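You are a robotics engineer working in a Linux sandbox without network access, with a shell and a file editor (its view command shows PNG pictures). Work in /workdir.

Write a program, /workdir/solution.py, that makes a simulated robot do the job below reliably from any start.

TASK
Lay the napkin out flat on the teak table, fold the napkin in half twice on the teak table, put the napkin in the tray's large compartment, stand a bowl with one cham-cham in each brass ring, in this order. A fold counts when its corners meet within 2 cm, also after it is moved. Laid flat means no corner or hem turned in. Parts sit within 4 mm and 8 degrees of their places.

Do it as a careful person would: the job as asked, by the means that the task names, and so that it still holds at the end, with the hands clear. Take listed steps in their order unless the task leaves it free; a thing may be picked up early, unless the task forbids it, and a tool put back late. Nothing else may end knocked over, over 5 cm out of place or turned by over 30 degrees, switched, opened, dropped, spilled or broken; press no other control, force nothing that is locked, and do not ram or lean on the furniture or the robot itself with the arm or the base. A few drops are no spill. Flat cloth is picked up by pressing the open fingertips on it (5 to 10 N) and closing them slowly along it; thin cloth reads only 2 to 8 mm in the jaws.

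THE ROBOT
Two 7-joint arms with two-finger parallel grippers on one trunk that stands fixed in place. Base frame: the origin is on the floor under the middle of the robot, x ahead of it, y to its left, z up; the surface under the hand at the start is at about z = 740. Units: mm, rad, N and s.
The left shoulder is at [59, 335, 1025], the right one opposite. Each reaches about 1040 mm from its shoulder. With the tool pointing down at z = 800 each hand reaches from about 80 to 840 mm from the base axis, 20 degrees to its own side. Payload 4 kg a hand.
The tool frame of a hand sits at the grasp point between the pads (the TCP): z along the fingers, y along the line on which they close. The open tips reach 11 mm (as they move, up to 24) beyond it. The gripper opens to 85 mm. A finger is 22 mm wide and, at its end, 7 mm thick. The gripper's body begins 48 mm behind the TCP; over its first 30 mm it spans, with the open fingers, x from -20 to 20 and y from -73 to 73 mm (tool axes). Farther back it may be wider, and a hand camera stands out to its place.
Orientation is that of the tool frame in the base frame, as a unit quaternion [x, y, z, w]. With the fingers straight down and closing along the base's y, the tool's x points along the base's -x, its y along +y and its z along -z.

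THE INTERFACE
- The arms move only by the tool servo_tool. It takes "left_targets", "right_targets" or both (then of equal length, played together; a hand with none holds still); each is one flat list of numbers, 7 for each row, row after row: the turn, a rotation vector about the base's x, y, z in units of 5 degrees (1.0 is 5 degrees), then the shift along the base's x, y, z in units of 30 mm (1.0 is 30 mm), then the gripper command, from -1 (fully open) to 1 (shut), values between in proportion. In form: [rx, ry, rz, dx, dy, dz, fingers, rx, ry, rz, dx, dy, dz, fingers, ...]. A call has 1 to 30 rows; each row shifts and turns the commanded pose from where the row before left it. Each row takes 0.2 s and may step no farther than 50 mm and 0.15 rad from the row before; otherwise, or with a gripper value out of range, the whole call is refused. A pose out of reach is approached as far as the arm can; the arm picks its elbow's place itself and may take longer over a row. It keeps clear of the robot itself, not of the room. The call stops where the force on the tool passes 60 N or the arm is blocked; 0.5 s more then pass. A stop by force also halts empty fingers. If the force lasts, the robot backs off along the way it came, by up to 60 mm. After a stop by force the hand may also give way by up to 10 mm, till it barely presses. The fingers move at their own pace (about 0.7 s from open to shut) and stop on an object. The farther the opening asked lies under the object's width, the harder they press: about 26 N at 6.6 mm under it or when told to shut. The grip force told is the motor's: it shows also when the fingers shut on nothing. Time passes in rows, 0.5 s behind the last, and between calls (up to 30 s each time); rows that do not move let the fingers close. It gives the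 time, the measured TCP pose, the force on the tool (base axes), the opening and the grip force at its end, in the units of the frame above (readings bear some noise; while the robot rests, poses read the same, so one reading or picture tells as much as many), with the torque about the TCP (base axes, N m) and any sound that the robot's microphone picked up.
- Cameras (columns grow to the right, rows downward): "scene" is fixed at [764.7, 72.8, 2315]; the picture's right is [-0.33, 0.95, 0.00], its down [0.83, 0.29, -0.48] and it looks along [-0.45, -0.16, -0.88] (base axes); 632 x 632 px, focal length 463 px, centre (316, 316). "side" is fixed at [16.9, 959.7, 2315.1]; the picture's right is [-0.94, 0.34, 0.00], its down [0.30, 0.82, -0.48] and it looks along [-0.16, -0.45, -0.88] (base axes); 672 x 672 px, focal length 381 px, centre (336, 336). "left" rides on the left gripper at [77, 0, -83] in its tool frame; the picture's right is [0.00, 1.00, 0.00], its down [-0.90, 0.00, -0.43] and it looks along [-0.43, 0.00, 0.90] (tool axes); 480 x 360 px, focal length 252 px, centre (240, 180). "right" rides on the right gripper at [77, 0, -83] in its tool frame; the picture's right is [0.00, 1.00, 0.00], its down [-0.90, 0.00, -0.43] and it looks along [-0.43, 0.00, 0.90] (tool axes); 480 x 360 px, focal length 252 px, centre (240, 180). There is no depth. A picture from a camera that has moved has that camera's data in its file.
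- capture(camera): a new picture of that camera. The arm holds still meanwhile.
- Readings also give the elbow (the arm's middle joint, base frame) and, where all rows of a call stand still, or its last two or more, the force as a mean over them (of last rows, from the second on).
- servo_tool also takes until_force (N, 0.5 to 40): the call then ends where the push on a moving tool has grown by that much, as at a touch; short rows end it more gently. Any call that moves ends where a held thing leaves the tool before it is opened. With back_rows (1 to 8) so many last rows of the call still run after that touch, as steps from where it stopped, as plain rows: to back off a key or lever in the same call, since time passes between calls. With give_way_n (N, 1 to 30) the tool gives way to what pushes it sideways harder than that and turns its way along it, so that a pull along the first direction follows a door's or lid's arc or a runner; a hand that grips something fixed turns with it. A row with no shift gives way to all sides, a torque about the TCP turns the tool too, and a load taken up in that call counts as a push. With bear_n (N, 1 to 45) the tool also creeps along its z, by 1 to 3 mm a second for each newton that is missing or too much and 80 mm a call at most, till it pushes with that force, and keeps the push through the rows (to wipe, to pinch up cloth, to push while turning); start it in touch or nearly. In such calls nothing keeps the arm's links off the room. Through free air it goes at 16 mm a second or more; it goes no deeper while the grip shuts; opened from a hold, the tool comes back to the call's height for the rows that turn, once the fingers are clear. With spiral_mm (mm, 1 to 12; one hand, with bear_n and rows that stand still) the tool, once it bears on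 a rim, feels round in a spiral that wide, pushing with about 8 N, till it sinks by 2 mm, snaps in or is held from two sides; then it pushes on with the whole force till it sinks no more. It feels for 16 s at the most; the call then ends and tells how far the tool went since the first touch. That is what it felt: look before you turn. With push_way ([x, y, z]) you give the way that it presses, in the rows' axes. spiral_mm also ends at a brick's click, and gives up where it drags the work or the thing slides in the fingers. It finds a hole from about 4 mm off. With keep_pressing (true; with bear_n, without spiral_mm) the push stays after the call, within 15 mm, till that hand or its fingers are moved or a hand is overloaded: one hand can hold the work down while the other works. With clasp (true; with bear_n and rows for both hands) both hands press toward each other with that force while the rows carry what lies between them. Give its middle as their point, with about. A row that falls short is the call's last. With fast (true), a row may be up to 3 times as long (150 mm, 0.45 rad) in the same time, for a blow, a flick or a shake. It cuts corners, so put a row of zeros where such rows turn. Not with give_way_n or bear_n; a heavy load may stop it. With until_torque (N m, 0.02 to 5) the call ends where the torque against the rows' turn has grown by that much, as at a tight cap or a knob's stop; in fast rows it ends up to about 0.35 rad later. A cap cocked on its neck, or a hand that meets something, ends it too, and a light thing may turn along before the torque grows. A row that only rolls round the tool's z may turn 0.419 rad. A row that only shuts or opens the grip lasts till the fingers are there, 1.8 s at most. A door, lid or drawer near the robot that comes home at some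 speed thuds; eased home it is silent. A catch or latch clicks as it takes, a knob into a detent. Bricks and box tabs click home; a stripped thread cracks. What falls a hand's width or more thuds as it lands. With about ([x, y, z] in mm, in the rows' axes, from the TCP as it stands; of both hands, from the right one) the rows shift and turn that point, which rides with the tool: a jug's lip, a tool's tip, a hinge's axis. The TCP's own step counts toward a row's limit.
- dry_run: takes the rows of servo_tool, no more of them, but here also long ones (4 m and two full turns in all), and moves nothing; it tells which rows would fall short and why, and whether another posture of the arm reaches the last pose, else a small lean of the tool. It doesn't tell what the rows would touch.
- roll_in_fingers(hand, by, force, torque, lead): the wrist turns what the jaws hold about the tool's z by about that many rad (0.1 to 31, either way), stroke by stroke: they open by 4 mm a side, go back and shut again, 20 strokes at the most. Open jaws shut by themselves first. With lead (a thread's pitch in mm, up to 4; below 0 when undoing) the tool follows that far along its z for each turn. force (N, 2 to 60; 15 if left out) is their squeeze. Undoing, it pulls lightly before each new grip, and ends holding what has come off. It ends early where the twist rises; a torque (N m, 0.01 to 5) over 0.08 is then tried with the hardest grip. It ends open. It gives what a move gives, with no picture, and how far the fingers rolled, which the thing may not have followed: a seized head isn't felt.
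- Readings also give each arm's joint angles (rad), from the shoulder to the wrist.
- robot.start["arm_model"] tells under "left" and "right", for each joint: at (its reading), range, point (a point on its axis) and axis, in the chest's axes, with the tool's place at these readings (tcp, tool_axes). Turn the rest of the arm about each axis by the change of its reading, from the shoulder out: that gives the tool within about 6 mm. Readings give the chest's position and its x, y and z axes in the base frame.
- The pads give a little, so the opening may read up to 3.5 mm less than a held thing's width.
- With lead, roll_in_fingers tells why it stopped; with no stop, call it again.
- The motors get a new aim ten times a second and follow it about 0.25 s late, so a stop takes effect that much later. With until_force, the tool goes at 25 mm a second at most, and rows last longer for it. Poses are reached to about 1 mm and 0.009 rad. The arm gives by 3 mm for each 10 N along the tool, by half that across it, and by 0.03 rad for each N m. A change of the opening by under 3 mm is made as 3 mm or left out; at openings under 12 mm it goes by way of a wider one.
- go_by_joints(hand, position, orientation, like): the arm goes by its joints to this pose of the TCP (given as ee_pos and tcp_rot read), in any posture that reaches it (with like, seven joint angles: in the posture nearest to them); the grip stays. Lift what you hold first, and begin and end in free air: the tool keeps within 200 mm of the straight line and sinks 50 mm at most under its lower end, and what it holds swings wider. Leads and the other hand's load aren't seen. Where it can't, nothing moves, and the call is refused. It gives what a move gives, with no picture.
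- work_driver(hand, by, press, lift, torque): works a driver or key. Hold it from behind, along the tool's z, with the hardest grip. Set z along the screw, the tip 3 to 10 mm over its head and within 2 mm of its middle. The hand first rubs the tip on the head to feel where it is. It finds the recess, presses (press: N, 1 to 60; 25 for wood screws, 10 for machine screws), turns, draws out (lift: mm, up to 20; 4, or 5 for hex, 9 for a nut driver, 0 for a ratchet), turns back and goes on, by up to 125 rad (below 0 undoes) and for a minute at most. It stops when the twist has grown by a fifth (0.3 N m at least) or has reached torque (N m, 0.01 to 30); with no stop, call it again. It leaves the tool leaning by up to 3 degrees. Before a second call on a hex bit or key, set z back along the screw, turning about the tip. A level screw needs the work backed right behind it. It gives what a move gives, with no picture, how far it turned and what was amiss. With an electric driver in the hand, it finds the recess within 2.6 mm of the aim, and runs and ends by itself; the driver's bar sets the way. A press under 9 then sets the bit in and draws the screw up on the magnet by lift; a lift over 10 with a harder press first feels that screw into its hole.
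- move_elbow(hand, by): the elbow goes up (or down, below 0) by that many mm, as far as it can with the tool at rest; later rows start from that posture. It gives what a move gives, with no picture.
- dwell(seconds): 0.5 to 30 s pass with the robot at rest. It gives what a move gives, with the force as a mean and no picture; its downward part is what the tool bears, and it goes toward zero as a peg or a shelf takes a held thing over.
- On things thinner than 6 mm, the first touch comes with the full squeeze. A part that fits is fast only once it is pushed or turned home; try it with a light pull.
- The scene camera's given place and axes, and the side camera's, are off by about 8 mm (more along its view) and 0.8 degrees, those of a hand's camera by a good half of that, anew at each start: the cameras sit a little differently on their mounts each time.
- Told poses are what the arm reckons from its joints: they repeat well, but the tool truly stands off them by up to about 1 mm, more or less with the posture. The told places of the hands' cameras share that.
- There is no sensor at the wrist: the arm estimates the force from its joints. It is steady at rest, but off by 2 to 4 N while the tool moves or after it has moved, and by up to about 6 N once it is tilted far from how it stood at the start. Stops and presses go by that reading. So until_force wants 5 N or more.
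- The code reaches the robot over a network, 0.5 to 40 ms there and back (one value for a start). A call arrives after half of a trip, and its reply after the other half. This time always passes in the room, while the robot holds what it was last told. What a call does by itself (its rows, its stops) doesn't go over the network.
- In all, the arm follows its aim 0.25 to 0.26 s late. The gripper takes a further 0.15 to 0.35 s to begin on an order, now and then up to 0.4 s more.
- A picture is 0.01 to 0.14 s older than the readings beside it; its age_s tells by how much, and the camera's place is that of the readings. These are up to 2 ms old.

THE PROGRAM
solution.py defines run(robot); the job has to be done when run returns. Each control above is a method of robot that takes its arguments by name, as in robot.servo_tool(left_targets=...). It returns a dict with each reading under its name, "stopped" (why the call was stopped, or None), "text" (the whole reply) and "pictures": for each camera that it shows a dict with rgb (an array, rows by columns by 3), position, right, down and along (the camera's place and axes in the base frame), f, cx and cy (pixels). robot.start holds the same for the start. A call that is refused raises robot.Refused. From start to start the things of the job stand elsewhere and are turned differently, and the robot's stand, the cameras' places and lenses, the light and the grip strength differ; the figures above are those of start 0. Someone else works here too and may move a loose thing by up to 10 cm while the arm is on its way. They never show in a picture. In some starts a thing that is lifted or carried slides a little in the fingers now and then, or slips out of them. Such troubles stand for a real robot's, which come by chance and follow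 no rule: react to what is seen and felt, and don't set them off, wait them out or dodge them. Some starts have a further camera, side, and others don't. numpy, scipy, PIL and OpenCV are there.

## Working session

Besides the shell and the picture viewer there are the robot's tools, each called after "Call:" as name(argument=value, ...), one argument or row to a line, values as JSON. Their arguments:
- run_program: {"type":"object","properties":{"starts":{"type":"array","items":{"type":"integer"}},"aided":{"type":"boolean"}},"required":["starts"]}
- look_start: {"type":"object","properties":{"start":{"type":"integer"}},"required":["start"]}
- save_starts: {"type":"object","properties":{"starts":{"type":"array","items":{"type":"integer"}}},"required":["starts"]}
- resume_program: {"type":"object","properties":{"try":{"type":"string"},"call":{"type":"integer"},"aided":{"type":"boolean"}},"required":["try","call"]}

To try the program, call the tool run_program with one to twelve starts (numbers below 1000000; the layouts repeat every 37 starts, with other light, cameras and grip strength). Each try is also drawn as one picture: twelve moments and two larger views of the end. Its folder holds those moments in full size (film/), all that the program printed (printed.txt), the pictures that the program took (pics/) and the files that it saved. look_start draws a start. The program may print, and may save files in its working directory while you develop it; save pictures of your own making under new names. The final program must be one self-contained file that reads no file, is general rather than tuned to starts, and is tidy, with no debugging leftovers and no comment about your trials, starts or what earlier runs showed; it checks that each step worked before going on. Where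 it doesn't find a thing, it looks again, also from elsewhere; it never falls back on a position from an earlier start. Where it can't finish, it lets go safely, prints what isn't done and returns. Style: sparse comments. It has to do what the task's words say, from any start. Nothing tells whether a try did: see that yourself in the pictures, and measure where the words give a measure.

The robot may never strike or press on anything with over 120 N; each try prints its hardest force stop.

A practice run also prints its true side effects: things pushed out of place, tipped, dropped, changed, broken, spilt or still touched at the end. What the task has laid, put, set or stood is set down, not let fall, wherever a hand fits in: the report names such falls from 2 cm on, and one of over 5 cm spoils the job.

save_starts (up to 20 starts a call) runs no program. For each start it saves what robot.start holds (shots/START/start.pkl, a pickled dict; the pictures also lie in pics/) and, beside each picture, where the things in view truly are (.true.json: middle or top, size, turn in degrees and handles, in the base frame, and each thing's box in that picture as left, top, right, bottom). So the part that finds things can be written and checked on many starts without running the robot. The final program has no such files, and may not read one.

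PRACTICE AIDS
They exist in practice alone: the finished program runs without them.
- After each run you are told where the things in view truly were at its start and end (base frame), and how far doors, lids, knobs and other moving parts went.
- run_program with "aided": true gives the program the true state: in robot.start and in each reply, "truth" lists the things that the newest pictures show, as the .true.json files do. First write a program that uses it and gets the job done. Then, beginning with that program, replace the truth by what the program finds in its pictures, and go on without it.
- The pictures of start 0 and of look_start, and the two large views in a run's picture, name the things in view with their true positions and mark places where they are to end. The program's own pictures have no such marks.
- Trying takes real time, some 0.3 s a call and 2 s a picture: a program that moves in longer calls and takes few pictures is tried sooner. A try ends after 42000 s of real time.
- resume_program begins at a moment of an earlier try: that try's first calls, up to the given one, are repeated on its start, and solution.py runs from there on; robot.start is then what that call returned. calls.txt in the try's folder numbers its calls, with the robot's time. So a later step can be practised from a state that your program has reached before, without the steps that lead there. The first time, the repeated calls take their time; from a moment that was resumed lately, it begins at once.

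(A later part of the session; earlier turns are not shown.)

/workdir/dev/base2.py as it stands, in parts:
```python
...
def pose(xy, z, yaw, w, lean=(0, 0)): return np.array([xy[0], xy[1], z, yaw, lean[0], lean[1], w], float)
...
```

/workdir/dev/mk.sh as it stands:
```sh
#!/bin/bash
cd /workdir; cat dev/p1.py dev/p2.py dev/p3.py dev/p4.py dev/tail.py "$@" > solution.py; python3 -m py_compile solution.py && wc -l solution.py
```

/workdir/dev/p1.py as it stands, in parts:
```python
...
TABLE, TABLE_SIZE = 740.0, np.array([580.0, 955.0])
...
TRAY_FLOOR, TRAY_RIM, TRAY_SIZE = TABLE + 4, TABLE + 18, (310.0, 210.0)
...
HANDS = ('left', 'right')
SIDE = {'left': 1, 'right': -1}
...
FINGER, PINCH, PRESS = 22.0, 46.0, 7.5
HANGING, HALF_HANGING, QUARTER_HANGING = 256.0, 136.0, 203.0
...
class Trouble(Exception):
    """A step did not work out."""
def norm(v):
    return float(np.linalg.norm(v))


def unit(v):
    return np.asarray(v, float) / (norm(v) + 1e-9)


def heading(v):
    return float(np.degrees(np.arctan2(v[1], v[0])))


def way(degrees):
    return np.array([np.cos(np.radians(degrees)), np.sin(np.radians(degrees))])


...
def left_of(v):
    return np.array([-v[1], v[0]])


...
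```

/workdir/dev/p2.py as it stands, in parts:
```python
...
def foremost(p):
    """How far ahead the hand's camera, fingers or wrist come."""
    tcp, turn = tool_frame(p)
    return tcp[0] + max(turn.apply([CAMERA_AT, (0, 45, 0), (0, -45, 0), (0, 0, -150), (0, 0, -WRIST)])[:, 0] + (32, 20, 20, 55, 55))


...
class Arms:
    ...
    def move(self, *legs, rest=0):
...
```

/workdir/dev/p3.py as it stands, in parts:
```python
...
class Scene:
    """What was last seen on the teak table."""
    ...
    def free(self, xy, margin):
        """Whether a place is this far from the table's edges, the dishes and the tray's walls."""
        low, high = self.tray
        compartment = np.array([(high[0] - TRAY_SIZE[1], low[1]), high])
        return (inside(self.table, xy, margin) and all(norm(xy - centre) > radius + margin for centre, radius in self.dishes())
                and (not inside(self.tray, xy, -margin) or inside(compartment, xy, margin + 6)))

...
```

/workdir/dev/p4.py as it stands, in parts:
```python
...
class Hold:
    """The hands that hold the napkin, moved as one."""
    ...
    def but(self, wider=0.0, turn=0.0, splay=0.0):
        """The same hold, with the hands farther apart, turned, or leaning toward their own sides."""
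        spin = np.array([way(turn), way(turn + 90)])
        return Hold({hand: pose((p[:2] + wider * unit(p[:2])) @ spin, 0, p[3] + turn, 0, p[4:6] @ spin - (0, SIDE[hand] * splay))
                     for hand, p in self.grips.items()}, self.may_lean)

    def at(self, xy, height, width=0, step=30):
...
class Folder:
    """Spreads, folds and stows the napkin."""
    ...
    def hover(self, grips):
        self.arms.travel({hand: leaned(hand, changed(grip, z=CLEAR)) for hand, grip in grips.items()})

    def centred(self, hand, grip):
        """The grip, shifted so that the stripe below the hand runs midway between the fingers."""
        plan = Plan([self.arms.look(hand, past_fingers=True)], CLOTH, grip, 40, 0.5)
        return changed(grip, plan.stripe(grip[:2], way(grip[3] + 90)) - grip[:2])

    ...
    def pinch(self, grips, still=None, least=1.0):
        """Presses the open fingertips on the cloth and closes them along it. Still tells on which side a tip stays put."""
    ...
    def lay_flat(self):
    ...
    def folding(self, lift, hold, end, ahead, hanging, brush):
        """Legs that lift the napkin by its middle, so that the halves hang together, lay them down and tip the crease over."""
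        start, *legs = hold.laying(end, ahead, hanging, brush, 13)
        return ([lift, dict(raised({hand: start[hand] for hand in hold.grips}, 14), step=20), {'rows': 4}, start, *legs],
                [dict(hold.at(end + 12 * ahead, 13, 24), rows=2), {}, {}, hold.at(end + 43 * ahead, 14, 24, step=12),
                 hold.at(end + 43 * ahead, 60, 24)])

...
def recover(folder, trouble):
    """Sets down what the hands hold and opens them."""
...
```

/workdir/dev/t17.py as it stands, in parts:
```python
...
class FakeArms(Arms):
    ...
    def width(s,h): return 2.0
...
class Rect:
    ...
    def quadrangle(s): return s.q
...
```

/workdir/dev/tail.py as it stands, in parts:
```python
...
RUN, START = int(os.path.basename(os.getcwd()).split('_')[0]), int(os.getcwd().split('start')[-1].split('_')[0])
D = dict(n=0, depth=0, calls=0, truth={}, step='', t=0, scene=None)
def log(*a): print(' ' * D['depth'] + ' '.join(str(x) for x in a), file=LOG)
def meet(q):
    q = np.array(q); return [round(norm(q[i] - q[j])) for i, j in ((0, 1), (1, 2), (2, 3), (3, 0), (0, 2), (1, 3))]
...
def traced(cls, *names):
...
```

```bash
cd /workdir; cat dev/x24.py; sed -n 1,14p dev/xd.py; cat dev/x25.py; cat dev/t22.py
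```

```text
def truth(robot, what, origin=(0, 0, 0)):
    rep = robot.r.capture(camera='scene'); D['calls'] += 1
    t = [t for t in rep.get('truth', []) if t['name'] == 'napkin']
    if t: log('RESULT', what, (np.array(t[0]['own_corners']) - origin).round().astype(int).tolist(), [D['arms'].width(h) for h in HANDS])
def hook(robot):
    def fold(s, grips, moves, centre, least=1.0):
        s.pinch(grips, least=least); s.folded, s.scene.napkin = True, centre
        if len(grips) == 1:
            h, = grips; log('GRIP', h, grips[h], 'start', moves[0][3][h], 'end', moves[0][-1][h])
            s.arms.move(*moves[0][:3]); truth(robot, 'chang', s.arms.pose[h][:3]); moves = [moves[0][3:], moves[1]]
        for legs in moves: s.arms.move(*legs)
    Folder.fold = fold
    _sf = Cloth.shortfall
    def shortfall(s):
        r = _sf(s); log('= short %.1f' % r); return r
    Cloth.shortfall = shortfall
def trial(robot):
    global TRIES
    TRIES = 1; hook(robot)
    if 'STATES' in globals():
        scene, f = resumed(robot); f.lay_flat = scene.look_at_napkin; f.fold_and_stow(); return
    _a = Folder.attempt
    def attempt(s, step, cloth):
        D['acts'] = D.get('acts', 0) + 1
        if D['acts'] > 7 and step.__name__ == 'open_up': raise Trouble('enough')
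        return _a(s, step, cloth)
    Folder.attempt = attempt
    _fs = Folder.fold_and_stow
    def fs(s):
        for k in range(3):
            try: return _fs(s)
            except Trouble as t:
                if D.get('acts'): raise
                recover(s, t)
    Folder.fold_and_stow = fs
    Server.serve = lambda s: None
    _run(robot)
ORDER = {622: (1, 2, 3, 0), 562: (1, 2, 3, 0), 558: (1, 2, 3, 0), 566: (1, 2, 3, 0), 564: (2, 3, 0, 1), 557: (3, 0, 1, 2), 580: (0, 1, 2, 3), 567: (2, 3, 0, 1)}
def corners(robot):
    rep = robot.r.capture(camera='scene'); D['calls'] += 1
    return np.array([t for t in rep['truth'] if t['name'] == 'napkin'][0]['own_corners'], float)[list(ORDER.get(START, (1, 2, 3, 0)))]
def tell(robot, what, C, before=None):
    K = corners(robot); m = K[1:3, :2].mean(0); u = unit(m - C)
    s = f"{what}: max {max(meet(K))} rad {((K[:, :2] - m) @ u).round()} tan {((K[:, :2] - m) @ left_of(u)).round()} z {(K[:, 2] - 740).round()} K {m.round()}"
    if before is not None: s += f" moved tan {((K - before)[:, :2] @ left_of(u)).round()} rad {((K - before)[:, :2] @ u).round()}"
    log('RESULT', s); print(s)
    return K
def centre_of(cloth, K):
    m = K[1:3, :2].mean(0); far = cloth.outline[np.argmax(np.linalg.norm(cloth.outline - m, axis=1))]
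    return far
def dress(f, robot, C, K, inset=40, force=4, width=0, gain=1.0, toward=0):
def scoop(f, cloth, end):
    corners = cloth.square()[0]; crease = unit(corners[1] - corners[0])
    spot = corners[:2].mean(0) - 4 * crease + 12 * left_of(crease)
    hand = min(HANDS, key=lambda hand: max(norm(place - SHOULDER[hand][:2]) for place in (spot, end)))
    grips = {hand: f.grip(hand, spot, heading(crease) + 180 * SIDE[hand], 40) + (0, 0, 0.5, 0, *(7 * left_of(crease)), 0)}
    f.hover(grips); f.pinch(grips, {hand: left_of(crease)})
    return hand, spot
def trial(robot):
    scene, f = resumed(robot); arms = f.arms; hook(robot); Y = np.array([0, 1.])
    cloth = scene.look_at_napkin(); report(robot, 'start', left_of(cloth.square()[1]))
    end = np.array([f.front + 150, scene.tray[1, 1] + 78])
    hand, spot = scoop(f, cloth, end); report(robot, 'scooped', Y)
    hold = by_corners(0, [hand]); H = 140
    arms.move(hold.at(spot + (0, 40), 100, step=14), hold.at(spot + (0, 120), H + 30, step=14), rest=3)
    truth(robot, 'hang', arms.pose[hand][:3]); arms.look(OTHER[hand])
    legs = hold.laying(end, -Y, H, 110, 13)
    arms.move(dict(raised({hand: legs[0][hand]}, 14), step=20), {'rows': 3}, *legs); report(robot, 'laid', Y)
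    arms.move(dict(hold.at(end - (0, 10), 14, 24), rows=2), {}, {}, hold.at(end - (0, 24), 20, 24, step=8), hold.at(end - (0, 40), 26, 24, step=8), hold.at(end - (0, 40), 70, 24))
    scene.napkin = end + (0, 60); D['last'] = 'fold_rehang'
    cloth = scene.look_at_napkin(); report(robot, 'free', left_of(cloth.square()[1]))
    cloth = f.attempt(f.smooth, cloth); report(robot, 'smooth', left_of(cloth.square()[1]))
    cloth = f.attempt(f.stow, cloth); report(robot, 'stow', left_of(cloth.square()[1]))
    cloth = f.attempt(f.smooth, cloth); report(robot, 'smooth', left_of(cloth.square()[1]))
import sys,glob,pickle,os
for p in ('p1','p2','p3','p4'): exec(open(f'/workdir/dev/{p}.py').read())
sys.path.insert(0,'/workdir/dev');from caps import sheet,label
np.set_printoptions(precision=0,suppress=True,linewidth=220)
def clouds(globs,keep=lambda d:True):
    for r in sorted(sum([glob.glob(a) for a in globs],[])):
        L=open(r+'/log.txt').read().split('\n');caps=[];n=0
        for l in L:
            if 'cap_' in l and ('look_at_napkin' in l or 'survey' in l): caps.append(l.split()[-1])
            if '= cloth' in l:
                n+=1
                try: d=pickle.load(open(f'{r}/cloth_{n:02d}.pkl','rb'))
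                except Exception: continue
                if not d['truth'] or not keep(d): continue
                shots=[]
                for c in caps[-2:]:
                    x=pickle.load(open(r+'/'+c,'rb'));h=c.split('_')[2];shots.append(Shot(x['pictures'][h],x['offsets'][h]))
                plan=Plan(shots,CLOTH,d['origin']+260,260,1.0);m=np.zeros(plan.seen.shape,'u1');cv2.fillPoly(m,[(d['outline']-d['origin'])[:,::-1].astype('i').copy()],1)
                try: yield r[5:].replace('_start','/')+f' {n}',Cloth(plan,plan.shape(m,cv2.MORPH_DILATE,14)),d
                except Trouble: pass
if __name__=='__main__':
  ims=[]
  for name,c,d in clouds(sys.argv[1:],lambda d:0.2<d['truth'][0]['lies_open']<0.3 and d['after'][:4] in('fold','stow','wipe','dres','smoo')):
    q=np.array(d['truth'][0]['own_corners'],float);mx=max(norm(a-b) for a in q for b in q);k,u=c.square();A=q[np.argmax(q[:,2]+0.01*q[:,:2]@(u-left_of(u)))]
    r=(q[:,:2]-k[2])@np.array([u,left_of(u)]).T;sides=[norm(k[i]-k[i-1]) for i in range(4)]
    print(name,d['after'][-6:],'true %.0f est %.0f'%(mx,c.shortfall()),'u',r[:,0],'v',r[:,1],'z',q[:,2]-740,'head %.0f area %.3f'%(heading(u),c.area/NAPKIN**2),np.array(sides),np.sort(cv2.minAreaRect(c.outline.astype('f'))[1]))
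```

```bash
cd /workdir; cat > dev/x26.py <<'EOF'
def true_corners(robot):
    rep = robot.r.capture(camera='scene'); D['calls'] += 1
    t = [t for t in rep.get('truth', []) if t['name'] == 'napkin']
    return np.array(t[0]['own_corners'], float) if t else np.full((4, 3), 0.0)
def told(robot, what, u, origin=None):
    K = true_corners(robot)[D['order']]; m = K[1:3, :2].mean(0) if origin is None else origin
    log('RESULT', what, 'max', max(meet(K)), 'u', ((K[:, :2] - m) @ u).round(), 'v', ((K[:, :2] - m) @ left_of(u)).round(), 'z', (K[:, 2] - 740).round(), 'w', [D['arms'].width(h) for h in HANDS])
    return K
def fold_second_many(self, cloth):
    robot = self.arms.robot
    near_right, far_right, far_left, near_left = cloth.quadrangle()
    out, edge = left_of(unit(near_right + far_right - far_left - near_left)), (near_right + near_left) / 2
    def plan(hand, grip, spot, bearing, brush, pitch=42, roll=0, lateral=0):
        ahead, end = way(bearing), np.array([self.front + 190 + bearing, self.scene.tray[1, 1] + 78])
        hold = Hold({hand: pose(spot + 60 * out, 0, grip[3], 0, grip[4:6] - pitch * out)})
        lift, hold.may_lean = hold.at(hold.centre, QUARTER_HANGING + 28, step=20), -ahead
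        hold = hold.but(turn=bearing + lateral + 90 - heading(out))
        level = Hold(hold.grips, -ahead)
        hold.grips[hand] = hold.grips[hand] - (0, 0, 0, 0, *(roll * ahead), 0)
        moves = self.folding(lift, hold, end, ahead, QUARTER_HANGING, brush)
        start = moves[0][3][hand]
        if not (all(self.scene.free(xy, 12) for xy in np.linspace(end, start[:2] - 15 * ahead, 20)) and foremost(start) < self.arms.wall): raise Trouble('no')
        return moves, start, end, ahead, level
    options = []
    for hand, lean, bearing, brush in itertools.product(HANDS, (45, 39, 33), (-142, -125, -108, -90), (200, 160, 120, 80)):
        with contextlib.suppress(Trouble):
            spot = edge + (8 + 4 * self.misses + FINGER / 2 * np.cos(np.radians(lean))) * out
            grip = self.grip(hand, spot, heading(out) + 180 * SIDE[hand], PINCH, lean * out)
            moves, start, end, ahead, level = plan(hand, grip, spot, bearing, brush)
            options.append((0.008 * norm(start[4:6]) ** 2 - 0.1 * brush - 2.5 * grip[4:6] @ out + 0.03 * bearing, hand, grip, spot, bearing, brush))
    if not options: raise Trouble('the napkin is out of reach')
    _, hand, grip, spot, bearing, brush = min(options, key=lambda option: option[0])
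    log('GRIP', hand, grip, bearing, brush)
    self.hover({hand: grip})
    self.pinch({hand: self.centred(hand, grip)}, least=1.45); self.folded = True
    variants = [dict(brush=60), dict(roll=40), dict(lateral=-15), dict(pitch=54), dict(pitch=30)]
    k = START % 5; variants = variants[k:] + variants[:k]
    if START % 2: variants = variants[::-1]
    back = None
    for n, var in enumerate([{}] + variants + [{}]):
        try: moves, start, end, ahead, level = plan(hand, grip, spot, bearing, **dict(dict(brush=brush), **var))
        except Trouble: log('skip', var); continue
        self.scene.napkin = end - 105 * ahead
        self.arms.move(*(back or moves[0][:1]), *moves[0][1:3])
        name = f"{n}:" + (''.join(f'{a}{b}' for a, b in var.items()) or 'base')
        u = way(bearing + 135); p = self.arms.pose[hand]
        K = true_corners(robot)[D['order']] - p[:3]; nrm = -way(bearing + var.get('lateral', 0))
        log('HANG', name, 'lean', p[4:6], 'side', (K[:, :2] @ -left_of(nrm)).round(), 'normal', (K[:, :2] @ nrm).round(), 'z', K[:, 2].round())
        self.arms.move(*moves[0][3:], rest=1)
        told(robot, name, u, self.arms.pose[hand][:2])
        back = [dict(level.at(end - a * ahead, h), step=24) for a, h in ((45, 30), (70, 70), (105, 115), (140, 160), (170, 231))]
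    self.arms.move(*moves[1])
_trial = trial
def trial(robot):
    _ff = Folder.fold_first
    def ff(s, cloth):
        K = true_corners(robot); q = cloth.quadrangle()
        D['order'] = [int(np.argmin(np.linalg.norm(K[:, :2] - q[i], axis=1))) for i in (2, 3, 0, 1)]; log('ORDER', D['order'])
        return _ff(s, cloth)
    ff.__name__ = 'fold_first'; Folder.fold_first = ff
    Folder.fold_second = fold_second_many; traced(Folder, 'fold_second')
    _fs = Folder.fold_and_stow
    def fs(s):
        try: _fs(s)
        except Trouble as t:
            if not s.folded: raise
            recover(s, t)
        if D['t'] < 330:
            log('RECOVERY'); D['acts'] = 3; s.lay_flat(); log('RECOVERED')
    Folder.fold_and_stow = fs
    _trial(robot)
EOF
dev/mk.sh dev/x24.py dev/x26.py; cat dev/off.py | head -50; for r in runs/065_*; do echo $r $(grep -A3 '> stow' $r/log.txt | grep servo | head -1 | cut -c1-30) $(tail -1 $r/log.txt); done
```

```text
1621 solution.py
import sys;sys.path.insert(0,'/workdir/dev')
from vt import *
for p in ('p2','p3','p4'): exec(open(f'/workdir/dev/{p}.py').read())
def folder(run):
    d=pickle.load(open(sorted(glob.glob(run+'/state_*.pkl'))[0],'rb'));sc=Scene(None)
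    for k in ('table','tray','plate','bowls','napkin'): setattr(sc,k,d[k])
    return Folder(sc,None)
runs/065_start593 #159 servo 318.6 l [ 299.8 6 real 4360
runs/065_start596 #67 servo 119.1 l [ 300.6 62 real 2086
runs/065_start598 #100 servo 197.1 l [ 299.6 6 real 3627
runs/065_start601 #116 servo 231.5 l [ 300.1 6 real 3630
runs/065_start605 #68 servo 132.5 l [559.2 190. real 2008
runs/065_start609 #110 servo 212.1 l [ 300.4 6 real 3359
runs/065_start612 #166 servo 339.5 l [ 300.3 6 real 4495
runs/065_start614 #89 servo 174.4 l [ 300.8 62 real 2916
runs/065_start615 #71 servo 137.3 l [ 299.6 62 real 2288
runs/065_start618 #114 servo 220.7 l [ 298.9 6 real 3426
runs/065_start622 #78 servo 155.0 l [ 300.3 61 real 2397
runs/065_start626 real 516
```

```bash
cd /workdir; cat dev/t17.py | head -60; cat dev/states.py | cut -c1-600
```

```text
src=open('/workdir/dev/t15.py').read().split('for tx,ty')[0];exec(src)
import json
class FakeArms(Arms):
    def __init__(s): s.pose={h:aside(h) for h in HANDS};s.reading={h+'_joint angles':[0]*7 for h in HANDS};s.reset();s.drift={}
    def reset(s): s.gap=999;s.lean=0;s.step=0;s.rows=0;s.bad=0;s.low=0
    def width(s,h): return 2.0
    def force(s,h): return np.array([0,0,7.5*(s.pose[h][2]<746)])
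    def play(s,path):
        s.rows+=len(path)+1.5
        for a,b in zip(path,path[1:]):
            s.pose.update(b);s.reading.update({h+'_ee_pos':tool_frame(p)[0] for h,p in b.items()});s.gap=min(s.gap,gap(s.pose))
            for h in b:
                s.step=max(s.step,norm(tool_frame(a[h])[0]-tool_frame(b[h])[0]),50/.15*(tool_frame(a[h])[1]*tool_frame(b[h])[1].inv()).magnitude())
                if b[h][6]<60: s.lean=max(s.lean,norm(b[h][4:6]));s.low=max(s.low,norm(b[h][4:6])*(b[h][2]<755))
                tcp,turn=tool_frame(b[h]);s.bad=max(s.bad,norm(tcp-WRIST*turn.apply([0,0,1])-SHOULDER[h]))
class Rect:
    def __init__(s,c,hx,hy): s.centre=np.array(c,float);s.q=s.centre+np.array([(-hx,-hy),(hx,-hy),(hx,hy),(-hx,hy)])
    def quadrangle(s): return s.q
    square=Cloth.square
    def stripe(s,p,a): return p
    def tips(s): return {'left':Corner(0,s.q[3],way(-90),way(0)),'right':Corner(1,s.q[0],way(0),way(90))}
class Diamond(Rect):
    def __init__(s,c): s.centre=np.array(c,float);s.q=s.centre+np.array([(0,-112),(112,0),(0,112),(-112,0)])
_fold=Folder.fold
def fold(s,grips,moves,c,**k):
    if len(grips)==1:
        h,=grips;print('    ',h,grips[h][4:6].round(),moves[0][3][h].round(),round(norm(moves[0][3][h][:2]-moves[0][-1][h][:2])),[l[h][4:6].round().astype(int).tolist() for l in moves[0] if h in l][::2])
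    _fold(s,grips,moves,c,**k)
Folder.fold=fold
tables=set()
for k in range(37):
    d=json.load(open(glob.glob(f'/workdir/shots/{k}/pics/*scene*.true.json')[0]));d=d if isinstance(d,list) else d['things']
    tables|={tuple((t.get('centre') or t.get('top'))[:2]) for t in d if t['name']=='teak table'}
for c in sorted(tables):
    c=np.array(c);arms=FakeArms();sc=Scene(arms);sc.table=c+np.outer((-.5,.5),TABLE_SIZE);sc.tray=c+(-100,-308)+np.outer((-.5,.5),TRAY_SIZE);sc.plate=c+(60,-203+343+70);sc.bowls=[c+(-200,-203+370+38)]
    arms.wall=sc.table[1,0]+5;f=Folder(sc,None);f.centred=lambda h,g:g;out=[];flat=Rect(f.middle,155,155)
    f.stretch=lambda half,xy,h:by_corners(114)
    def draw(h):
        f.pinch_corners({h:f.corner_grips(flat.tips())[h]});f.draw_out(h)
    for name,job in dict(s0=lambda:f.spread(f.corner_grips(flat.tips()),0),sR=lambda:f.spread(f.corner_grips(flat.tips()),-90),sL=lambda:f.spread(f.corner_grips(flat.tips()),90),
        scL=lambda:arms.move(by_corners(114).at(f.middle,330)) or arms.reset() or arms.move(*f.scraping(by_corners(114),'left')),scR=lambda:arms.move(by_corners(114).at(f.middle,330)) or arms.reset() or arms.move(*f.scraping(by_corners(114),'right')),dL=lambda:draw('left'),dR=lambda:draw('right'),f1=lambda:f.fold_first(flat),f2=lambda:f.fold_second(Rect(f.crease_place+(50,0),80,158)),st=lambda:f.stow(Rect((f.front+125,sc.tray[1,1]+150),80,80)),sm=lambda:f.smooth(Rect((f.front+125,sc.tray[1,1]+150),80,80)),sm2=lambda:f.smooth(Rect(f.compartment,80,80))).items():
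        if len(sys.argv)>1 and name not in sys.argv: continue
        sc.look_pair=None;arms.travel({h:view(h,np.array([f.middle[0],f.lane+95*sd,TABLE]),340,90*sd) for h,sd in SIDE.items()});arms.reset()
        try: job();out.append(f'{name} g{arms.gap:.0f} l{arms.lean:.0f}/{arms.low:.0f}'+(f' STEP{arms.step:.0f}' if arms.step>49.5 else '')+(f' FAR{arms.bad:.0f}' if arms.bad>726 else ''))
        except Exception as e: out.append(f'{name} X {str(e)[-22:]}')
    print(c.astype(int),'|'.join(out))
STATES = {622: 'gASVbgMAAAAAAAB9lCiMB29mZnNldHOUfZQojARsZWZ0lIwWbnVtcHkuX2NvcmUubXVsdGlhcnJheZSMDF9yZWNvbnN0cnVjdJSTlIwFbnVtcHmUjAduZGFycmF5lJOUSwCFlEMBYpSHlFKUKEsBSwOFlGgHjAVkdHlwZZSTlIwCZjiUiYiHlFKUKEsDjAE8lE5OTkr/////Sv////9LAHSUYolDGPPt0lb7ffa/qKMb1S8I/b+4aDWLzrDdv5R0lGJoBIwGc2NhbGFylJOUaBCMAmY4lImIh5RSlChLA2gUTk5OSv////9K/////0sAdJRiQwiX3vY9iVB6v5SGlFKUhpSMBXJpZ2h0lGgGaAlLAIWUaAuHlFKUKEsBSwOFlGgTiUMYa/ztXeJD8L8E9IUU8EgJwIsLWNs1wwRAlHSUYmgZaBxDCOq88P8TrHq/lIaUUpSGlHWMBHBvc2WUfZQoaANoBmgJSwCFlGgLh5RSlChLAUsHhZRoE4lDODzPG9XtPYFAgDBVIHGNFUBxGS+4i26OQAAAAAAAgFZACXPZv68PxrwAAAAAAAAkwAAAAAAAQFVA
def resumed(robot):
    import base64
    d = pickle.loads(base64.b64decode(STATES[START]))
    arms = Arms.__new__(Arms); arms.robot, arms.reading, arms.offsets, arms.pose = robot, dict(robot.start), d['offsets'], d['pose']; D['arms'] = arms; arms.drift, arms.wall = {}, d['table'][1, 0] + 5
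    scene = Scene(arms)
    for k in ('table', 'tray', 'plate', 'bowls', 'napkin'): setattr(scene, k, d[k])
    return scene, Folder(scene, Server(scene))
def side_pose(hand, at, direction, distance=300, lean=60):
    d = way(direction); p = pose((0, 0), 0, nearest([direction + 180 + k * 360 for k in (-1, 0, 1)], 180 * SIDE[hand]), OPEN, lean * d)
    tcp, turn = tool_frame(p)
    p[:3] = at - turn.apply(CAMERA_AT + distance * np.array([-0.174, 0, 0.985])) - tcp
    return p
```

```bash
cd /workdir; cat > dev/t23.py <<'EOF'
exec(open('/workdir/dev/t17.py').read().split('_fold=Folder.fold')[0])
D=dict(order=[0,1,2,3]);START=3;trial=None
L=[]
def log(*a):
    if a[0] in('skip','GRIP'): L.append(' '.join(map(str,a)))
def meet(q): return [0]
exec(open('/workdir/dev/x26.py').read())
true_corners=lambda r:np.zeros((4,3))
np.set_printoptions(precision=0,suppress=True)
for c in [(683,308),(683,208),(733,-142),(533,-242),(483,58),(583,8),(633,108)]:
    c=np.array(c);arms=FakeArms();arms.robot=None;D['arms']=arms;sc=Scene(arms);sc.table=c+np.outer((-.5,.5),TABLE_SIZE);sc.tray=c+(-100,-308)+np.outer((-.5,.5),TRAY_SIZE);sc.plate=c+(60,-203+343+70);sc.bowls=[c+(-200,-203+370+38)]
    arms.wall=sc.table[1,0]+5;f=Folder(sc,None);f.centred=lambda h,g:g;L.clear()
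    fold_second_many(f,Rect(f.crease_place+(50,0),80,158));print(c,L,round(arms.step),round(arms.bad),round(arms.lean),round(arms.low),arms.rows/5)
EOF
python3 dev/t23.py
```

```text
[683 308] ['GRIP left [547. 276. 749. 180.  45.   0.  46.] -108 200'] 47 709 45 45 99.3
[683 208] ['GRIP left [503. 176. 749. 180.  45.   0.  46.] -108 200'] 47 687 45 45 100.0
[ 733 -142] ['GRIP left [ 514. -174.  749.  180.   45.    0.   46.] -108 200', "skip {'roll': 40}", "skip {'pitch': 54}"] 40 721 45 45 74.8
[ 533 -242] ['GRIP left [ 446. -274.  749.  180.   45.    0.   46.] -108 200'] 39 717 45 45 99.1
[483  58] ['GRIP left [336.  26. 749. 180.  45.   0.  46.] -142 200'] 47 715 45 45 100.2
[583   8] ['GRIP left [364. -24. 749. 180.  45.   0.  46.] -142 200'] 47 717 45 45 100.2
[633 108] ['GRIP left [414.  76. 749. 180.  45.   0.  46.] -142 200'] 47 718 45 45 99.8
```

Call:
run_program(
  starts=[630,633,634,637,639,642,643,646,648,651,653,657],
  aided=true,
)

```text
start 630: the program ran to its end; ended at 382 s after 182 calls; force stops 0; side effects: none; picture: runs/071_start630/film.png
truly, at the start (base frame, mm): napkin middle [558.0, -28.0, 768.0], its own corners [[661.0, -33.0, 741.0], [591.0, 54.0, 741.0], [510.0, 58.0, 741.0], [485.0, -127.0, 741.0]], 23% lying open; teak table top [683.0, 8.0, 740.0], turned 90.0 degrees; tray's large compartment top [634.0, -300.0, 744.0], turned 90.0 degrees; steel katori bowl middle [475.0, 394.0, 754.0], turned 109.0 degrees; coconut cham-cham middle [708.0, 294.0, 755.0], turned -160.0 degrees; steel katori bowl middle [500.0, 271.0, 754.0], turned -52.0 degrees; coconut cham-cham middle [726.0, 243.0, 755.0], turned -160.0 degrees; teal tray middle [583.0, -300.0, 749.0], turned -90.0 degrees; sweets plate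 middle [717.0, 268.0, 748.0], turned 110.0 degrees; large brass crown middle [605.0, 605.0, 747.0], turned -90.0 degrees; chrome bezel middle [715.0, 572.0, 743.0], turned -90.0 degrees; stove knob middle [805.0, 575.0, 751.0], turned -55.0 degrees
truly, at the end (base frame, mm): napkin middle [573.0, -7.0, 753.0], its own corners [[668.0, -63.0, 742.0], [448.0, 142.0, 741.0], [664.0, 51.0, 741.0], [648.0, -71.0, 750.0]], 34% lying open; teak table top [683.0, 8.0, 740.0], turned 90.0 degrees; tray's large compartment top [636.0, -308.0, 744.0], turned 93.0 degrees; steel katori bowl middle [475.0, 394.0, 754.0], turned 109.0 degrees; coconut cham-cham middle [708.0, 294.0, 755.0], turned -160.0 degrees; steel katori bowl middle [500.0, 271.0, 754.0], turned -52.0 degrees; coconut cham-cham middle [726.0, 243.0, 755.0], turned -160.0 degrees; large brass crown middle [605.0, 605.0, 747.0], turned -90.0 degrees; burner body middle [605.0, 725.0, 754.0], turned -90.0 degrees
Trying again: the napkin does not lie as it should
Trying again: enough
Not done: the napkin is not folded twice and in the tray

start 633: the program ran to its end; ended at 344 s after 157 calls; force stops 0; side effects: none; picture: runs/071_start633/film.png
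truly, at the start (base frame, mm): napkin middle [547.0, -13.0, 762.0], its own corners [[648.0, -47.0, 741.0], [593.0, 40.0, 741.0], [534.0, 83.0, 744.0], [469.0, -113.0, 741.0]], 24% lying open; teak table top [583.0, -42.0, 740.0], turned 90.0 degrees; tray's large compartment top [534.0, -350.0, 744.0], turned 90.0 degrees; steel katori bowl middle [406.0, 364.0, 754.0], turned -136.0 degrees; coconut cham-cham middle [624.0, 197.0, 755.0], turned 152.0 degrees; steel katori bowl middle [365.0, 187.0, 754.0], turned -142.0 degrees; coconut cham-cham middle [598.0, 149.0, 755.0], turned 152.0 degrees; teal tray middle [483.0, -350.0, 749.0], turned -90.0 degrees; sweets plate middle [611.0, 173.0, 748.0], turned 62.0 degrees
truly, at the end (base frame, mm): napkin middle [529.0, -334.0, 747.0], its own corners [[582.0, -248.0, 745.0], [589.0, -253.0, 756.0], [592.0, -248.0, 746.0], [580.0, -248.0, 746.0]], 27% lying open; teak table top [583.0, -42.0, 740.0], turned 90.0 degrees; tray's large compartment top [534.0, -350.0, 744.0], turned 90.0 degrees; steel katori bowl middle [406.0, 364.0, 754.0], turned -136.0 degrees; coconut cham-cham middle [624.0, 197.0, 755.0], turned 152.0 degrees; steel katori bowl middle [365.0, 187.0, 754.0], turned -142.0 degrees; coconut cham-cham middle [598.0, 149.0, 755.0], turned 152.0 degrees; burner body middle [505.0, 675.0, 754.0], turned -90.0 degrees; large brass crown middle [505.0, 555.0, 747.0], turned -90.0 degrees; teal tray middle [483.0, -350.0, 749.0], turned -90.0 degrees; chrome bezel middle [615.0, 522.0, 743.0], turned -90.0 degrees

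start 634: the program ran to its end; ended at 455 s after 218 calls; force stops 0; side effects: none; picture: runs/071_start634/film.png
truly, at the start (base frame, mm): napkin middle [584.0, -41.0, 767.0], its own corners [[670.0, -97.0, 741.0], [621.0, 8.0, 740.0], [587.0, 56.0, 741.0], [490.0, -125.0, 741.0]], 25% lying open; tray's large compartment top [584.0, -350.0, 744.0], turned 90.0 degrees; steel katori bowl middle [400.0, 357.0, 754.0], turned -154.0 degrees; coconut cham-cham middle [680.0, 244.0, 755.0], turned -168.0 degrees; steel katori bowl middle [526.0, 177.0, 754.0], turned -108.0 degrees; coconut cham-cham middle [692.0, 191.0, 755.0], turned -168.0 degrees; teal tray middle [533.0, -350.0, 749.0], turned -90.0 degrees; sweets plate middle [686.0, 218.0, 748.0], turned 102.0 degrees; large brass crown middle [555.0, 555.0, 747.0], turned -90.0 degrees; chrome bezel middle [665.0, 522.0, 743.0], turned -90.0 degrees
truly, at the end (base frame, mm): napkin middle [573.0, -314.0, 750.0], its own corners [[560.0, -182.0, 744.0], [564.0, -187.0, 742.0], [513.0, -274.0, 752.0], [508.0, -277.0, 752.0]], 32% lying open; teak table top [633.0, -42.0, 740.0], turned 90.0 degrees; tray's large compartment top [584.0, -350.0, 744.0], turned 90.0 degrees; steel katori bowl middle [400.0, 357.0, 754.0], turned -154.0 degrees; coconut cham-cham middle [680.0, 244.0, 755.0], turned -168.0 degrees; steel katori bowl middle [526.0, 177.0, 754.0], turned -108.0 degrees; coconut cham-cham middle [692.0, 191.0, 755.0], turned -168.0 degrees; burner body middle [555.0, 675.0, 754.0], turned -90.0 degrees; large brass crown middle [555.0, 555.0, 747.0], turned -90.0 degrees
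Trying again: the fingers do not hold the cloth
Trying again: the napkin does not lie as it should

start 637: the program ran to its end; ended at 465 s after 222 calls; force stops 0; side effects: none; picture: runs/071_start637/film.png
truly, at the start (base frame, mm): napkin middle [493.0, -19.0, 763.0], its own corners [[574.0, -83.0, 741.0], [544.0, 11.0, 741.0], [493.0, 68.0, 741.0], [402.0, -107.0, 741.0]], 25% lying open; teak table top [583.0, -92.0, 740.0], turned 90.0 degrees; tray's large compartment top [534.0, -400.0, 744.0], turned 90.0 degrees; steel katori bowl middle [356.0, 299.0, 754.0], turned -138.0 degrees; coconut cham-cham middle [521.0, 174.0, 755.0], turned 168.0 degrees; steel katori bowl middle [492.0, 327.0, 754.0], turned 74.0 degrees; coconut cham-cham middle [510.0, 120.0, 755.0], turned 168.0 degrees; sweets plate middle [516.0, 147.0, 748.0], turned 78.0 degrees; teal tray middle [483.0, -400.0, 749.0], turned -90.0 degrees; chrome bezel middle [615.0, 472.0, 743.0], turned -90.0 degrees; large brass crown middle [505.0, 505.0, 747.0], turned -90.0 degrees; stove knob middle [705.0, 475.0, 751.0], turned -55.0 degrees
truly, at the end (base frame, mm): napkin middle [457.0, -187.0, 747.0], its own corners [[395.0, -184.0, 741.0], [565.0, -223.0, 750.0], [597.0, -64.0, 745.0], [339.0, -80.0, 741.0]], 53% lying open; teak table top [583.0, -92.0, 740.0], turned 90.0 degrees; tray's large compartment top [534.0, -402.0, 744.0], turned 91.0 degrees; steel katori bowl middle [356.0, 299.0, 754.0], turned -138.0 degrees; coconut cham-cham middle [521.0, 174.0, 755.0], turned 168.0 degrees; steel katori bowl middle [492.0, 327.0, 754.0], turned 74.0 degrees; coconut cham-cham middle [510.0, 120.0, 755.0], turned 168.0 degrees; burner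 body middle [505.0, 625.0, 754.0], turned -90.0 degrees; large brass crown middle [505.0, 505.0, 747.0], turned -90.0 degrees; teal tray middle [483.0, -402.0, 749.0], turned -89.0 degrees; table stove middle [585.0, 810.0, 775.0], turned -90.0 degrees
Trying again: a place is out of the left hand's reach
Trying again: enough
Not done: the napkin is not folded twice and in the tray

start 639: the program ran to its end; ended at 263 s after 135 calls; force stops 0; side effects: none; picture: runs/071_start639/film.png
truly, at the start (base frame, mm): napkin middle [405.0, -20.0, 762.0], its own corners [[484.0, -97.0, 741.0], [465.0, 8.0, 741.0], [429.0, 71.0, 746.0], [280.0, -63.0, 741.0]], 28% lying open; teak table top [533.0, -42.0, 740.0], turned 90.0 degrees; tray's large compartment top [484.0, -350.0, 744.0], turned 90.0 degrees; steel katori bowl middle [297.0, 329.0, 754.0], turned 173.0 degrees; coconut cham-cham middle [468.0, 271.0, 755.0], turned -164.0 degrees; steel katori bowl middle [323.0, 211.0, 754.0], turned -163.0 degrees; coconut cham-cham middle [484.0, 218.0, 755.0], turned -164.0 degrees; sweets plate middle [476.0, 245.0, 748.0], turned 106.0 degrees; teal tray middle [433.0, -350.0, 749.0], turned -90.0 degrees
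truly, at the end (base frame, mm): napkin middle [462.0, -67.0, 741.0], its own corners [[305.0, 95.0, 741.0], [302.0, -218.0, 741.0], [615.0, -226.0, 741.0], [617.0, 72.0, 749.0]], 99% lying open; teak table top [533.0, -42.0, 740.0], turned 90.0 degrees; tray's large compartment top [484.0, -350.0, 744.0], turned 90.0 degrees; steel katori bowl middle [297.0, 329.0, 754.0], turned 173.0 degrees; coconut cham-cham middle [468.0, 271.0, 755.0], turned -164.0 degrees; steel katori bowl middle [323.0, 211.0, 754.0], turned -163.0 degrees; coconut cham-cham middle [484.0, 218.0, 755.0], turned -164.0 degrees; burner body middle [455.0, 675.0, 754.0], turned -90.0 degrees; large brass crown middle [455.0, 555.0, 747.0], turned -90.0 degrees; chrome bezel middle [565.0, 522.0, 743.0], turned -90.0 degrees; teal tray middle [433.0, -350.0, 749.0], turned -90.0 degrees; blue spill dish middle [602.0, 650.0, 747.0], turned -90.0 degrees; table stove middle [535.0, 860.0, 775.0], turned -90.0 degrees
Trying again: enough
Not done: the napkin is not folded twice and in the tray

start 642: the program ran to its end; ended at 342 s after 153 calls; force stops 0; side effects: none; picture: runs/071_start642/film.png
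truly, at the start (base frame, mm): napkin middle [624.0, 314.0, 763.0], its own corners [[704.0, 241.0, 741.0], [688.0, 343.0, 740.0], [637.0, 405.0, 741.0], [510.0, 240.0, 741.0]], 30% lying open; teak table top [683.0, 308.0, 740.0], turned 90.0 degrees; tray's large compartment top [634.0, 0.0, 744.0], turned 90.0 degrees; steel katori bowl middle [487.0, 676.0, 754.0], turned 100.0 degrees; coconut cham-cham middle [716.0, 561.0, 755.0], turned -155.0 degrees; steel katori bowl middle [477.0, 558.0, 754.0], turned 179.0 degrees; coconut cham-cham middle [739.0, 511.0, 755.0], turned -155.0 degrees; teal tray middle [583.0, 0.0, 749.0], turned -90.0 degrees; sweets plate middle [727.0, 536.0, 748.0], turned 115.0 degrees; large brass crown middle [605.0, 905.0, 747.0], turned -90.0 degrees
truly, at the end (base frame, mm): napkin middle [630.0, 18.0, 747.0], its own corners [[686.0, 101.0, 745.0], [684.0, 100.0, 766.0], [692.0, 101.0, 746.0], [685.0, 102.0, 745.0]], 26% lying open; teak table top [683.0, 308.0, 740.0], turned 90.0 degrees; tray's large compartment top [634.0, 0.0, 744.0], turned 90.0 degrees; steel katori bowl middle [487.0, 676.0, 754.0], turned 100.0 degrees; coconut cham-cham middle [716.0, 561.0, 755.0], turned -155.0 degrees; steel katori bowl middle [477.0, 558.0, 754.0], turned 179.0 degrees; coconut cham-cham middle [739.0, 511.0, 755.0], turned -155.0 degrees

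start 643: the program ran to its end; ended at 280 s after 141 calls; force stops 0; side effects: none; picture: runs/071_start643/film.png
truly, at the start (base frame, mm): napkin middle [571.0, -71.0, 767.0], its own corners [[672.0, -90.0, 741.0], [613.0, -1.0, 741.0], [531.0, 29.0, 741.0], [502.0, -179.0, 741.0]], 24% lying open; teak table top [633.0, -42.0, 740.0], turned 90.0 degrees; tray's large compartment top [584.0, -350.0, 744.0], turned 90.0 degrees; steel katori bowl middle [500.0, 355.0, 754.0], turned 147.0 degrees; coconut cham-cham middle [698.0, 214.0, 755.0], turned -176.0 degrees; steel katori bowl middle [407.0, 214.0, 754.0], turned 35.0 degrees; coconut cham-cham middle [702.0, 159.0, 755.0], turned -176.0 degrees; sweets plate middle [700.0, 186.0, 748.0], turned 94.0 degrees; teal tray middle [533.0, -350.0, 749.0], turned -90.0 degrees; large brass crown middle [555.0, 555.0, 747.0], turned -90.0 degrees; chrome bezel middle [665.0, 522.0, 743.0], turned -90.0 degrees
truly, at the end (base frame, mm): napkin middle [578.0, -59.0, 751.0], its own corners [[637.0, 80.0, 741.0], [579.0, -40.0, 741.0], [405.0, -146.0, 741.0], [593.0, -37.0, 751.0]], 38% lying open; teak table top [633.0, -42.0, 740.0], turned 90.0 degrees; tray's large compartment top [584.0, -350.0, 744.0], turned 90.0 degrees; steel katori bowl middle [500.0, 355.0, 754.0], turned 147.0 degrees; coconut cham-cham middle [698.0, 214.0, 755.0], turned -176.0 degrees; steel katori bowl middle [407.0, 214.0, 754.0], turned 35.0 degrees; coconut cham-cham middle [702.0, 159.0, 755.0], turned -176.0 degrees; burner body middle [555.0, 675.0, 754.0], turned -90.0 degrees; large brass crown middle [555.0, 555.0, 747.0], turned -90.0 degrees
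Trying again: the fingers do not hold the cloth
Trying again: the fingers do not hold the cloth
Trying again: the napkin does not lie as it should
Trying again: enough
Not done: the napkin is not folded twice and in the tray

start 646: the program ran to its end; ended at 356 s after 148 calls; force stops 0; side effects: none; picture: runs/071_start646/film.png
truly, at the start (base frame, mm): napkin middle [582.0, -7.0, 764.0], its own corners [[679.0, -40.0, 741.0], [610.0, 35.0, 741.0], [558.0, 74.0, 741.0], [515.0, -112.0, 741.0]], 23% lying open; teak table top [683.0, 8.0, 740.0], turned 90.0 degrees; tray's large compartment top [634.0, -300.0, 744.0], turned 90.0 degrees; steel katori bowl middle [413.0, 374.0, 754.0], turned 125.0 degrees; coconut cham-cham middle [702.0, 252.0, 755.0], turned 159.0 degrees; steel katori bowl middle [457.0, 210.0, 754.0], turned -55.0 degrees; coconut cham-cham middle [683.0, 201.0, 755.0], turned 159.0 degrees; teal tray middle [583.0, -300.0, 749.0], turned -90.0 degrees; sweets plate middle [692.0, 227.0, 748.0], turned 69.0 degrees
truly, at the end (base frame, mm): napkin middle [630.0, -281.0, 748.0], its own corners [[678.0, -198.0, 744.0], [689.0, -201.0, 772.0], [692.0, -198.0, 745.0], [674.0, -198.0, 745.0]], 26% lying open; teak table top [683.0, 8.0, 740.0], turned 90.0 degrees; tray's large compartment top [634.0, -300.0, 744.0], turned 90.0 degrees; steel katori bowl middle [413.0, 374.0, 754.0], turned 125.0 degrees; coconut cham-cham middle [702.0, 252.0, 755.0], turned 159.0 degrees; steel katori bowl middle [457.0, 210.0, 754.0], turned -55.0 degrees; coconut cham-cham middle [683.0, 201.0, 755.0], turned 159.0 degrees; large brass crown middle [605.0, 605.0, 747.0], turned -90.0 degrees; burner body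 middle [605.0, 725.0, 754.0], turned -90.0 degrees

start 648: the program ran to its end; ended at 285 s after 138 calls; force stops 0; side effects: none; picture: runs/071_start648/film.png
truly, at the start (base frame, mm): napkin middle [559.0, -109.0, 763.0], its own corners [[634.0, -182.0, 741.0], [607.0, -82.0, 741.0], [571.0, -16.0, 743.0], [463.0, -194.0, 741.0]], 25% lying open; teak table top [633.0, -92.0, 740.0], turned 90.0 degrees; tray's large compartment top [584.0, -400.0, 744.0], turned 90.0 degrees; steel katori bowl middle [416.0, 303.0, 754.0], turned -110.0 degrees; coconut cham-cham middle [559.0, 235.0, 755.0], turned -170.0 degrees; steel katori bowl middle [421.0, 146.0, 754.0], turned 10.0 degrees; coconut cham-cham middle [569.0, 181.0, 755.0], turned -170.0 degrees; teal tray middle [533.0, -400.0, 749.0], turned -90.0 degrees; sweets plate middle [564.0, 208.0, 748.0], turned 100.0 degrees; large brass crown middle [555.0, 505.0, 747.0], turned -90.0 degrees; chrome bezel middle [665.0, 472.0, 743.0], turned -90.0 degrees
truly, at the end (base frame, mm): napkin middle [545.0, -112.0, 741.0], its own corners [[385.0, 39.0, 741.0], [400.0, -273.0, 741.0], [712.0, -261.0, 742.0], [685.0, 47.0, 742.0]], 98% lying open; teak table top [633.0, -92.0, 740.0], turned 90.0 degrees; tray's large compartment top [584.0, -400.0, 744.0], turned 90.0 degrees; steel katori bowl middle [416.0, 303.0, 754.0], turned -110.0 degrees; coconut cham-cham middle [559.0, 235.0, 755.0], turned -170.0 degrees; steel katori bowl middle [421.0, 146.0, 754.0], turned 10.0 degrees; coconut cham-cham middle [569.0, 181.0, 755.0], turned -170.0 degrees; burner body middle [555.0, 625.0, 754.0], turned -90.0 degrees; large brass crown middle [555.0, 505.0, 747.0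], turned -90.0 degrees; teal tray middle [533.0, -400.0, 749.0], turned -90.0 degrees
Trying again: enough
Not done: the napkin is not folded twice and in the tray

start 651: the program ran to its end; ended at 248 s after 127 calls; force stops 0; side effects: none; picture: runs/071_start651/film.png
truly, at the start (base frame, mm): napkin middle [686.0, -104.0, 767.0], its own corners [[774.0, -157.0, 741.0], [722.0, -62.0, 740.0], [677.0, -6.0, 741.0], [586.0, -186.0, 748.0]], 24% lying open; teak table top [733.0, -142.0, 740.0], turned 90.0 degrees; tray's large compartment top [684.0, -450.0, 744.0], turned 90.0 degrees; steel katori bowl middle [515.0, 267.0, 754.0], turned -65.0 degrees; coconut cham-cham middle [675.0, 169.0, 755.0], turned -162.0 degrees; steel katori bowl middle [504.0, 80.0, 754.0], turned 83.0 degrees; coconut cham-cham middle [692.0, 117.0, 755.0], turned -162.0 degrees; sweets plate middle [684.0, 143.0, 748.0], turned 108.0 degrees; teal tray middle [633.0, -450.0, 749.0], turned -90.0 degrees; large brass crown middle [655.0, 455.0, 747.0], turned -90.0 degrees; chrome bezel middle [765.0, 422.0, 743.0], turned -90.0 degrees
truly, at the end (base frame, mm): napkin middle [643.0, -152.0, 742.0], its own corners [[478.0, -7.0, 741.0], [506.0, -319.0, 741.0], [815.0, -286.0, 747.0], [779.0, -20.0, 744.0]], 94% lying open; teak table top [733.0, -142.0, 740.0], turned 90.0 degrees; tray's large compartment top [684.0, -450.0, 744.0], turned 90.0 degrees; steel katori bowl middle [515.0, 267.0, 754.0], turned -65.0 degrees; coconut cham-cham middle [675.0, 169.0, 755.0], turned -162.0 degrees; steel katori bowl middle [504.0, 80.0, 754.0], turned 83.0 degrees; coconut cham-cham middle [692.0, 117.0, 755.0], turned -162.0 degrees
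Trying again: enough
Not done: the napkin is not folded twice and in the tray

start 653: the program ran to its end; ended at 426 s after 195 calls; force stops 0; side effects: none; picture: runs/071_start653/film.png
truly, at the start (base frame, mm): napkin middle [441.0, 28.0, 766.0], its own corners [[538.0, -2.0, 741.0], [544.0, 89.0, 741.0], [428.0, 117.0, 743.0], [348.0, -55.0, 741.0]], 24% lying open; teak table top [533.0, 58.0, 740.0], turned 90.0 degrees; tray's large compartment top [484.0, -250.0, 744.0], turned 90.0 degrees; steel katori bowl middle [320.0, 456.0, 754.0], turned -166.0 degrees; coconut cham-cham middle [458.0, 383.0, 755.0], turned -169.0 degrees; steel katori bowl middle [306.0, 279.0, 754.0], turned 11.0 degrees; coconut cham-cham middle [468.0, 329.0, 755.0], turned -169.0 degrees; sweets plate middle [463.0, 356.0, 748.0], turned 101.0 degrees; chrome bezel middle [565.0, 622.0, 743.0], turned -90.0 degrees; stove knob middle [655.0, 625.0, 751.0], turned -55.0 degrees; large brass crown middle [455.0, 655.0, 747.0], turned -90.0 degrees; teal tray middle [433.0, -250.0, 749.0], turned -90.0 degrees; blue spill dish middle [602.0, 750.0, 747.0], turned -90.0 degrees; burner body middle [455.0, 775.0, 754.0], turned -90.0 degrees
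truly, at the end (base frame, mm): napkin middle [485.0, 48.0, 747.0], its own corners [[624.0, -94.0, 752.0], [565.0, 63.0, 741.0], [325.0, 185.0, 741.0], [491.0, -28.0, 744.0]], 43% lying open; teak table top [533.0, 58.0, 740.0], turned 90.0 degrees; tray's large compartment top [484.0, -250.0, 744.0], turned 90.0 degrees; steel katori bowl middle [320.0, 456.0, 754.0], turned -166.0 degrees; coconut cham-cham middle [458.0, 383.0, 755.0], turned -169.0 degrees; steel katori bowl middle [306.0, 279.0, 754.0], turned 11.0 degrees; coconut cham-cham middle [468.0, 329.0, 755.0], turned -169.0 degrees; large brass crown middle [455.0, 655.0, 747.0], turned -90.0 degrees; burner body middle [455.0, 775.0, 754.0], turned -90.0 degrees; chrome bezel middle [565.0, 622.0, 743.0], turned -90.0 degrees; sweets plate middle [463.0, 356.0, 748.0], turned 101.0 degrees; blue spill dish middle [602.0, 750.0, 747.0], turned -90.0 degrees
Trying again: the napkin does not lie as it should
Trying again: enough
Not done: the napkin is not folded twice and in the tray

start 657: the program ran to its end; ended at 447 s after 199 calls; force stops 0; side effects: none; picture: runs/071_start657/film.png
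truly, at the start (base frame, mm): napkin middle [603.0, -42.0, 767.0], its own corners [[695.0, -82.0, 741.0], [638.0, 5.0, 741.0], [600.0, 60.0, 741.0], [509.0, -129.0, 741.0]], 24% lying open; teak table top [683.0, 8.0, 740.0], turned 90.0 degrees; tray's large compartment top [634.0, -300.0, 744.0], turned 90.0 degrees; steel katori bowl middle [576.0, 327.0, 754.0], turned -101.0 degrees; coconut cham-cham middle [751.0, 280.0, 755.0], turned 155.0 degrees; steel katori bowl middle [460.0, 371.0, 754.0], turned -156.0 degrees; coconut cham-cham middle [727.0, 231.0, 755.0], turned 155.0 degrees; teal tray middle [583.0, -300.0, 749.0], turned -90.0 degrees
truly, at the end (base frame, mm): napkin middle [594.0, 13.0, 753.0], its own corners [[692.0, 120.0, 741.0], [605.0, 7.0, 740.0], [441.0, -144.0, 741.0], [635.0, -3.0, 745.0]], 37% lying open; teak table top [683.0, 8.0, 740.0], turned 90.0 degrees; tray's large compartment top [634.0, -300.0, 744.0], turned 90.0 degrees; steel katori bowl middle [576.0, 327.0, 754.0], turned -101.0 degrees; coconut cham-cham middle [751.0, 280.0, 755.0], turned 155.0 degrees; steel katori bowl middle [460.0, 371.0, 754.0], turned -156.0 degrees; coconut cham-cham middle [727.0, 231.0, 755.0], turned 155.0 degrees; large brass crown middle [605.0, 605.0, 747.0], turned -90.0 degrees; burner body middle [605.0, 725.0, 754.0], turned -90.0 degrees
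Trying again: enough
Not done: the napkin is not folded twice and in the tray
```

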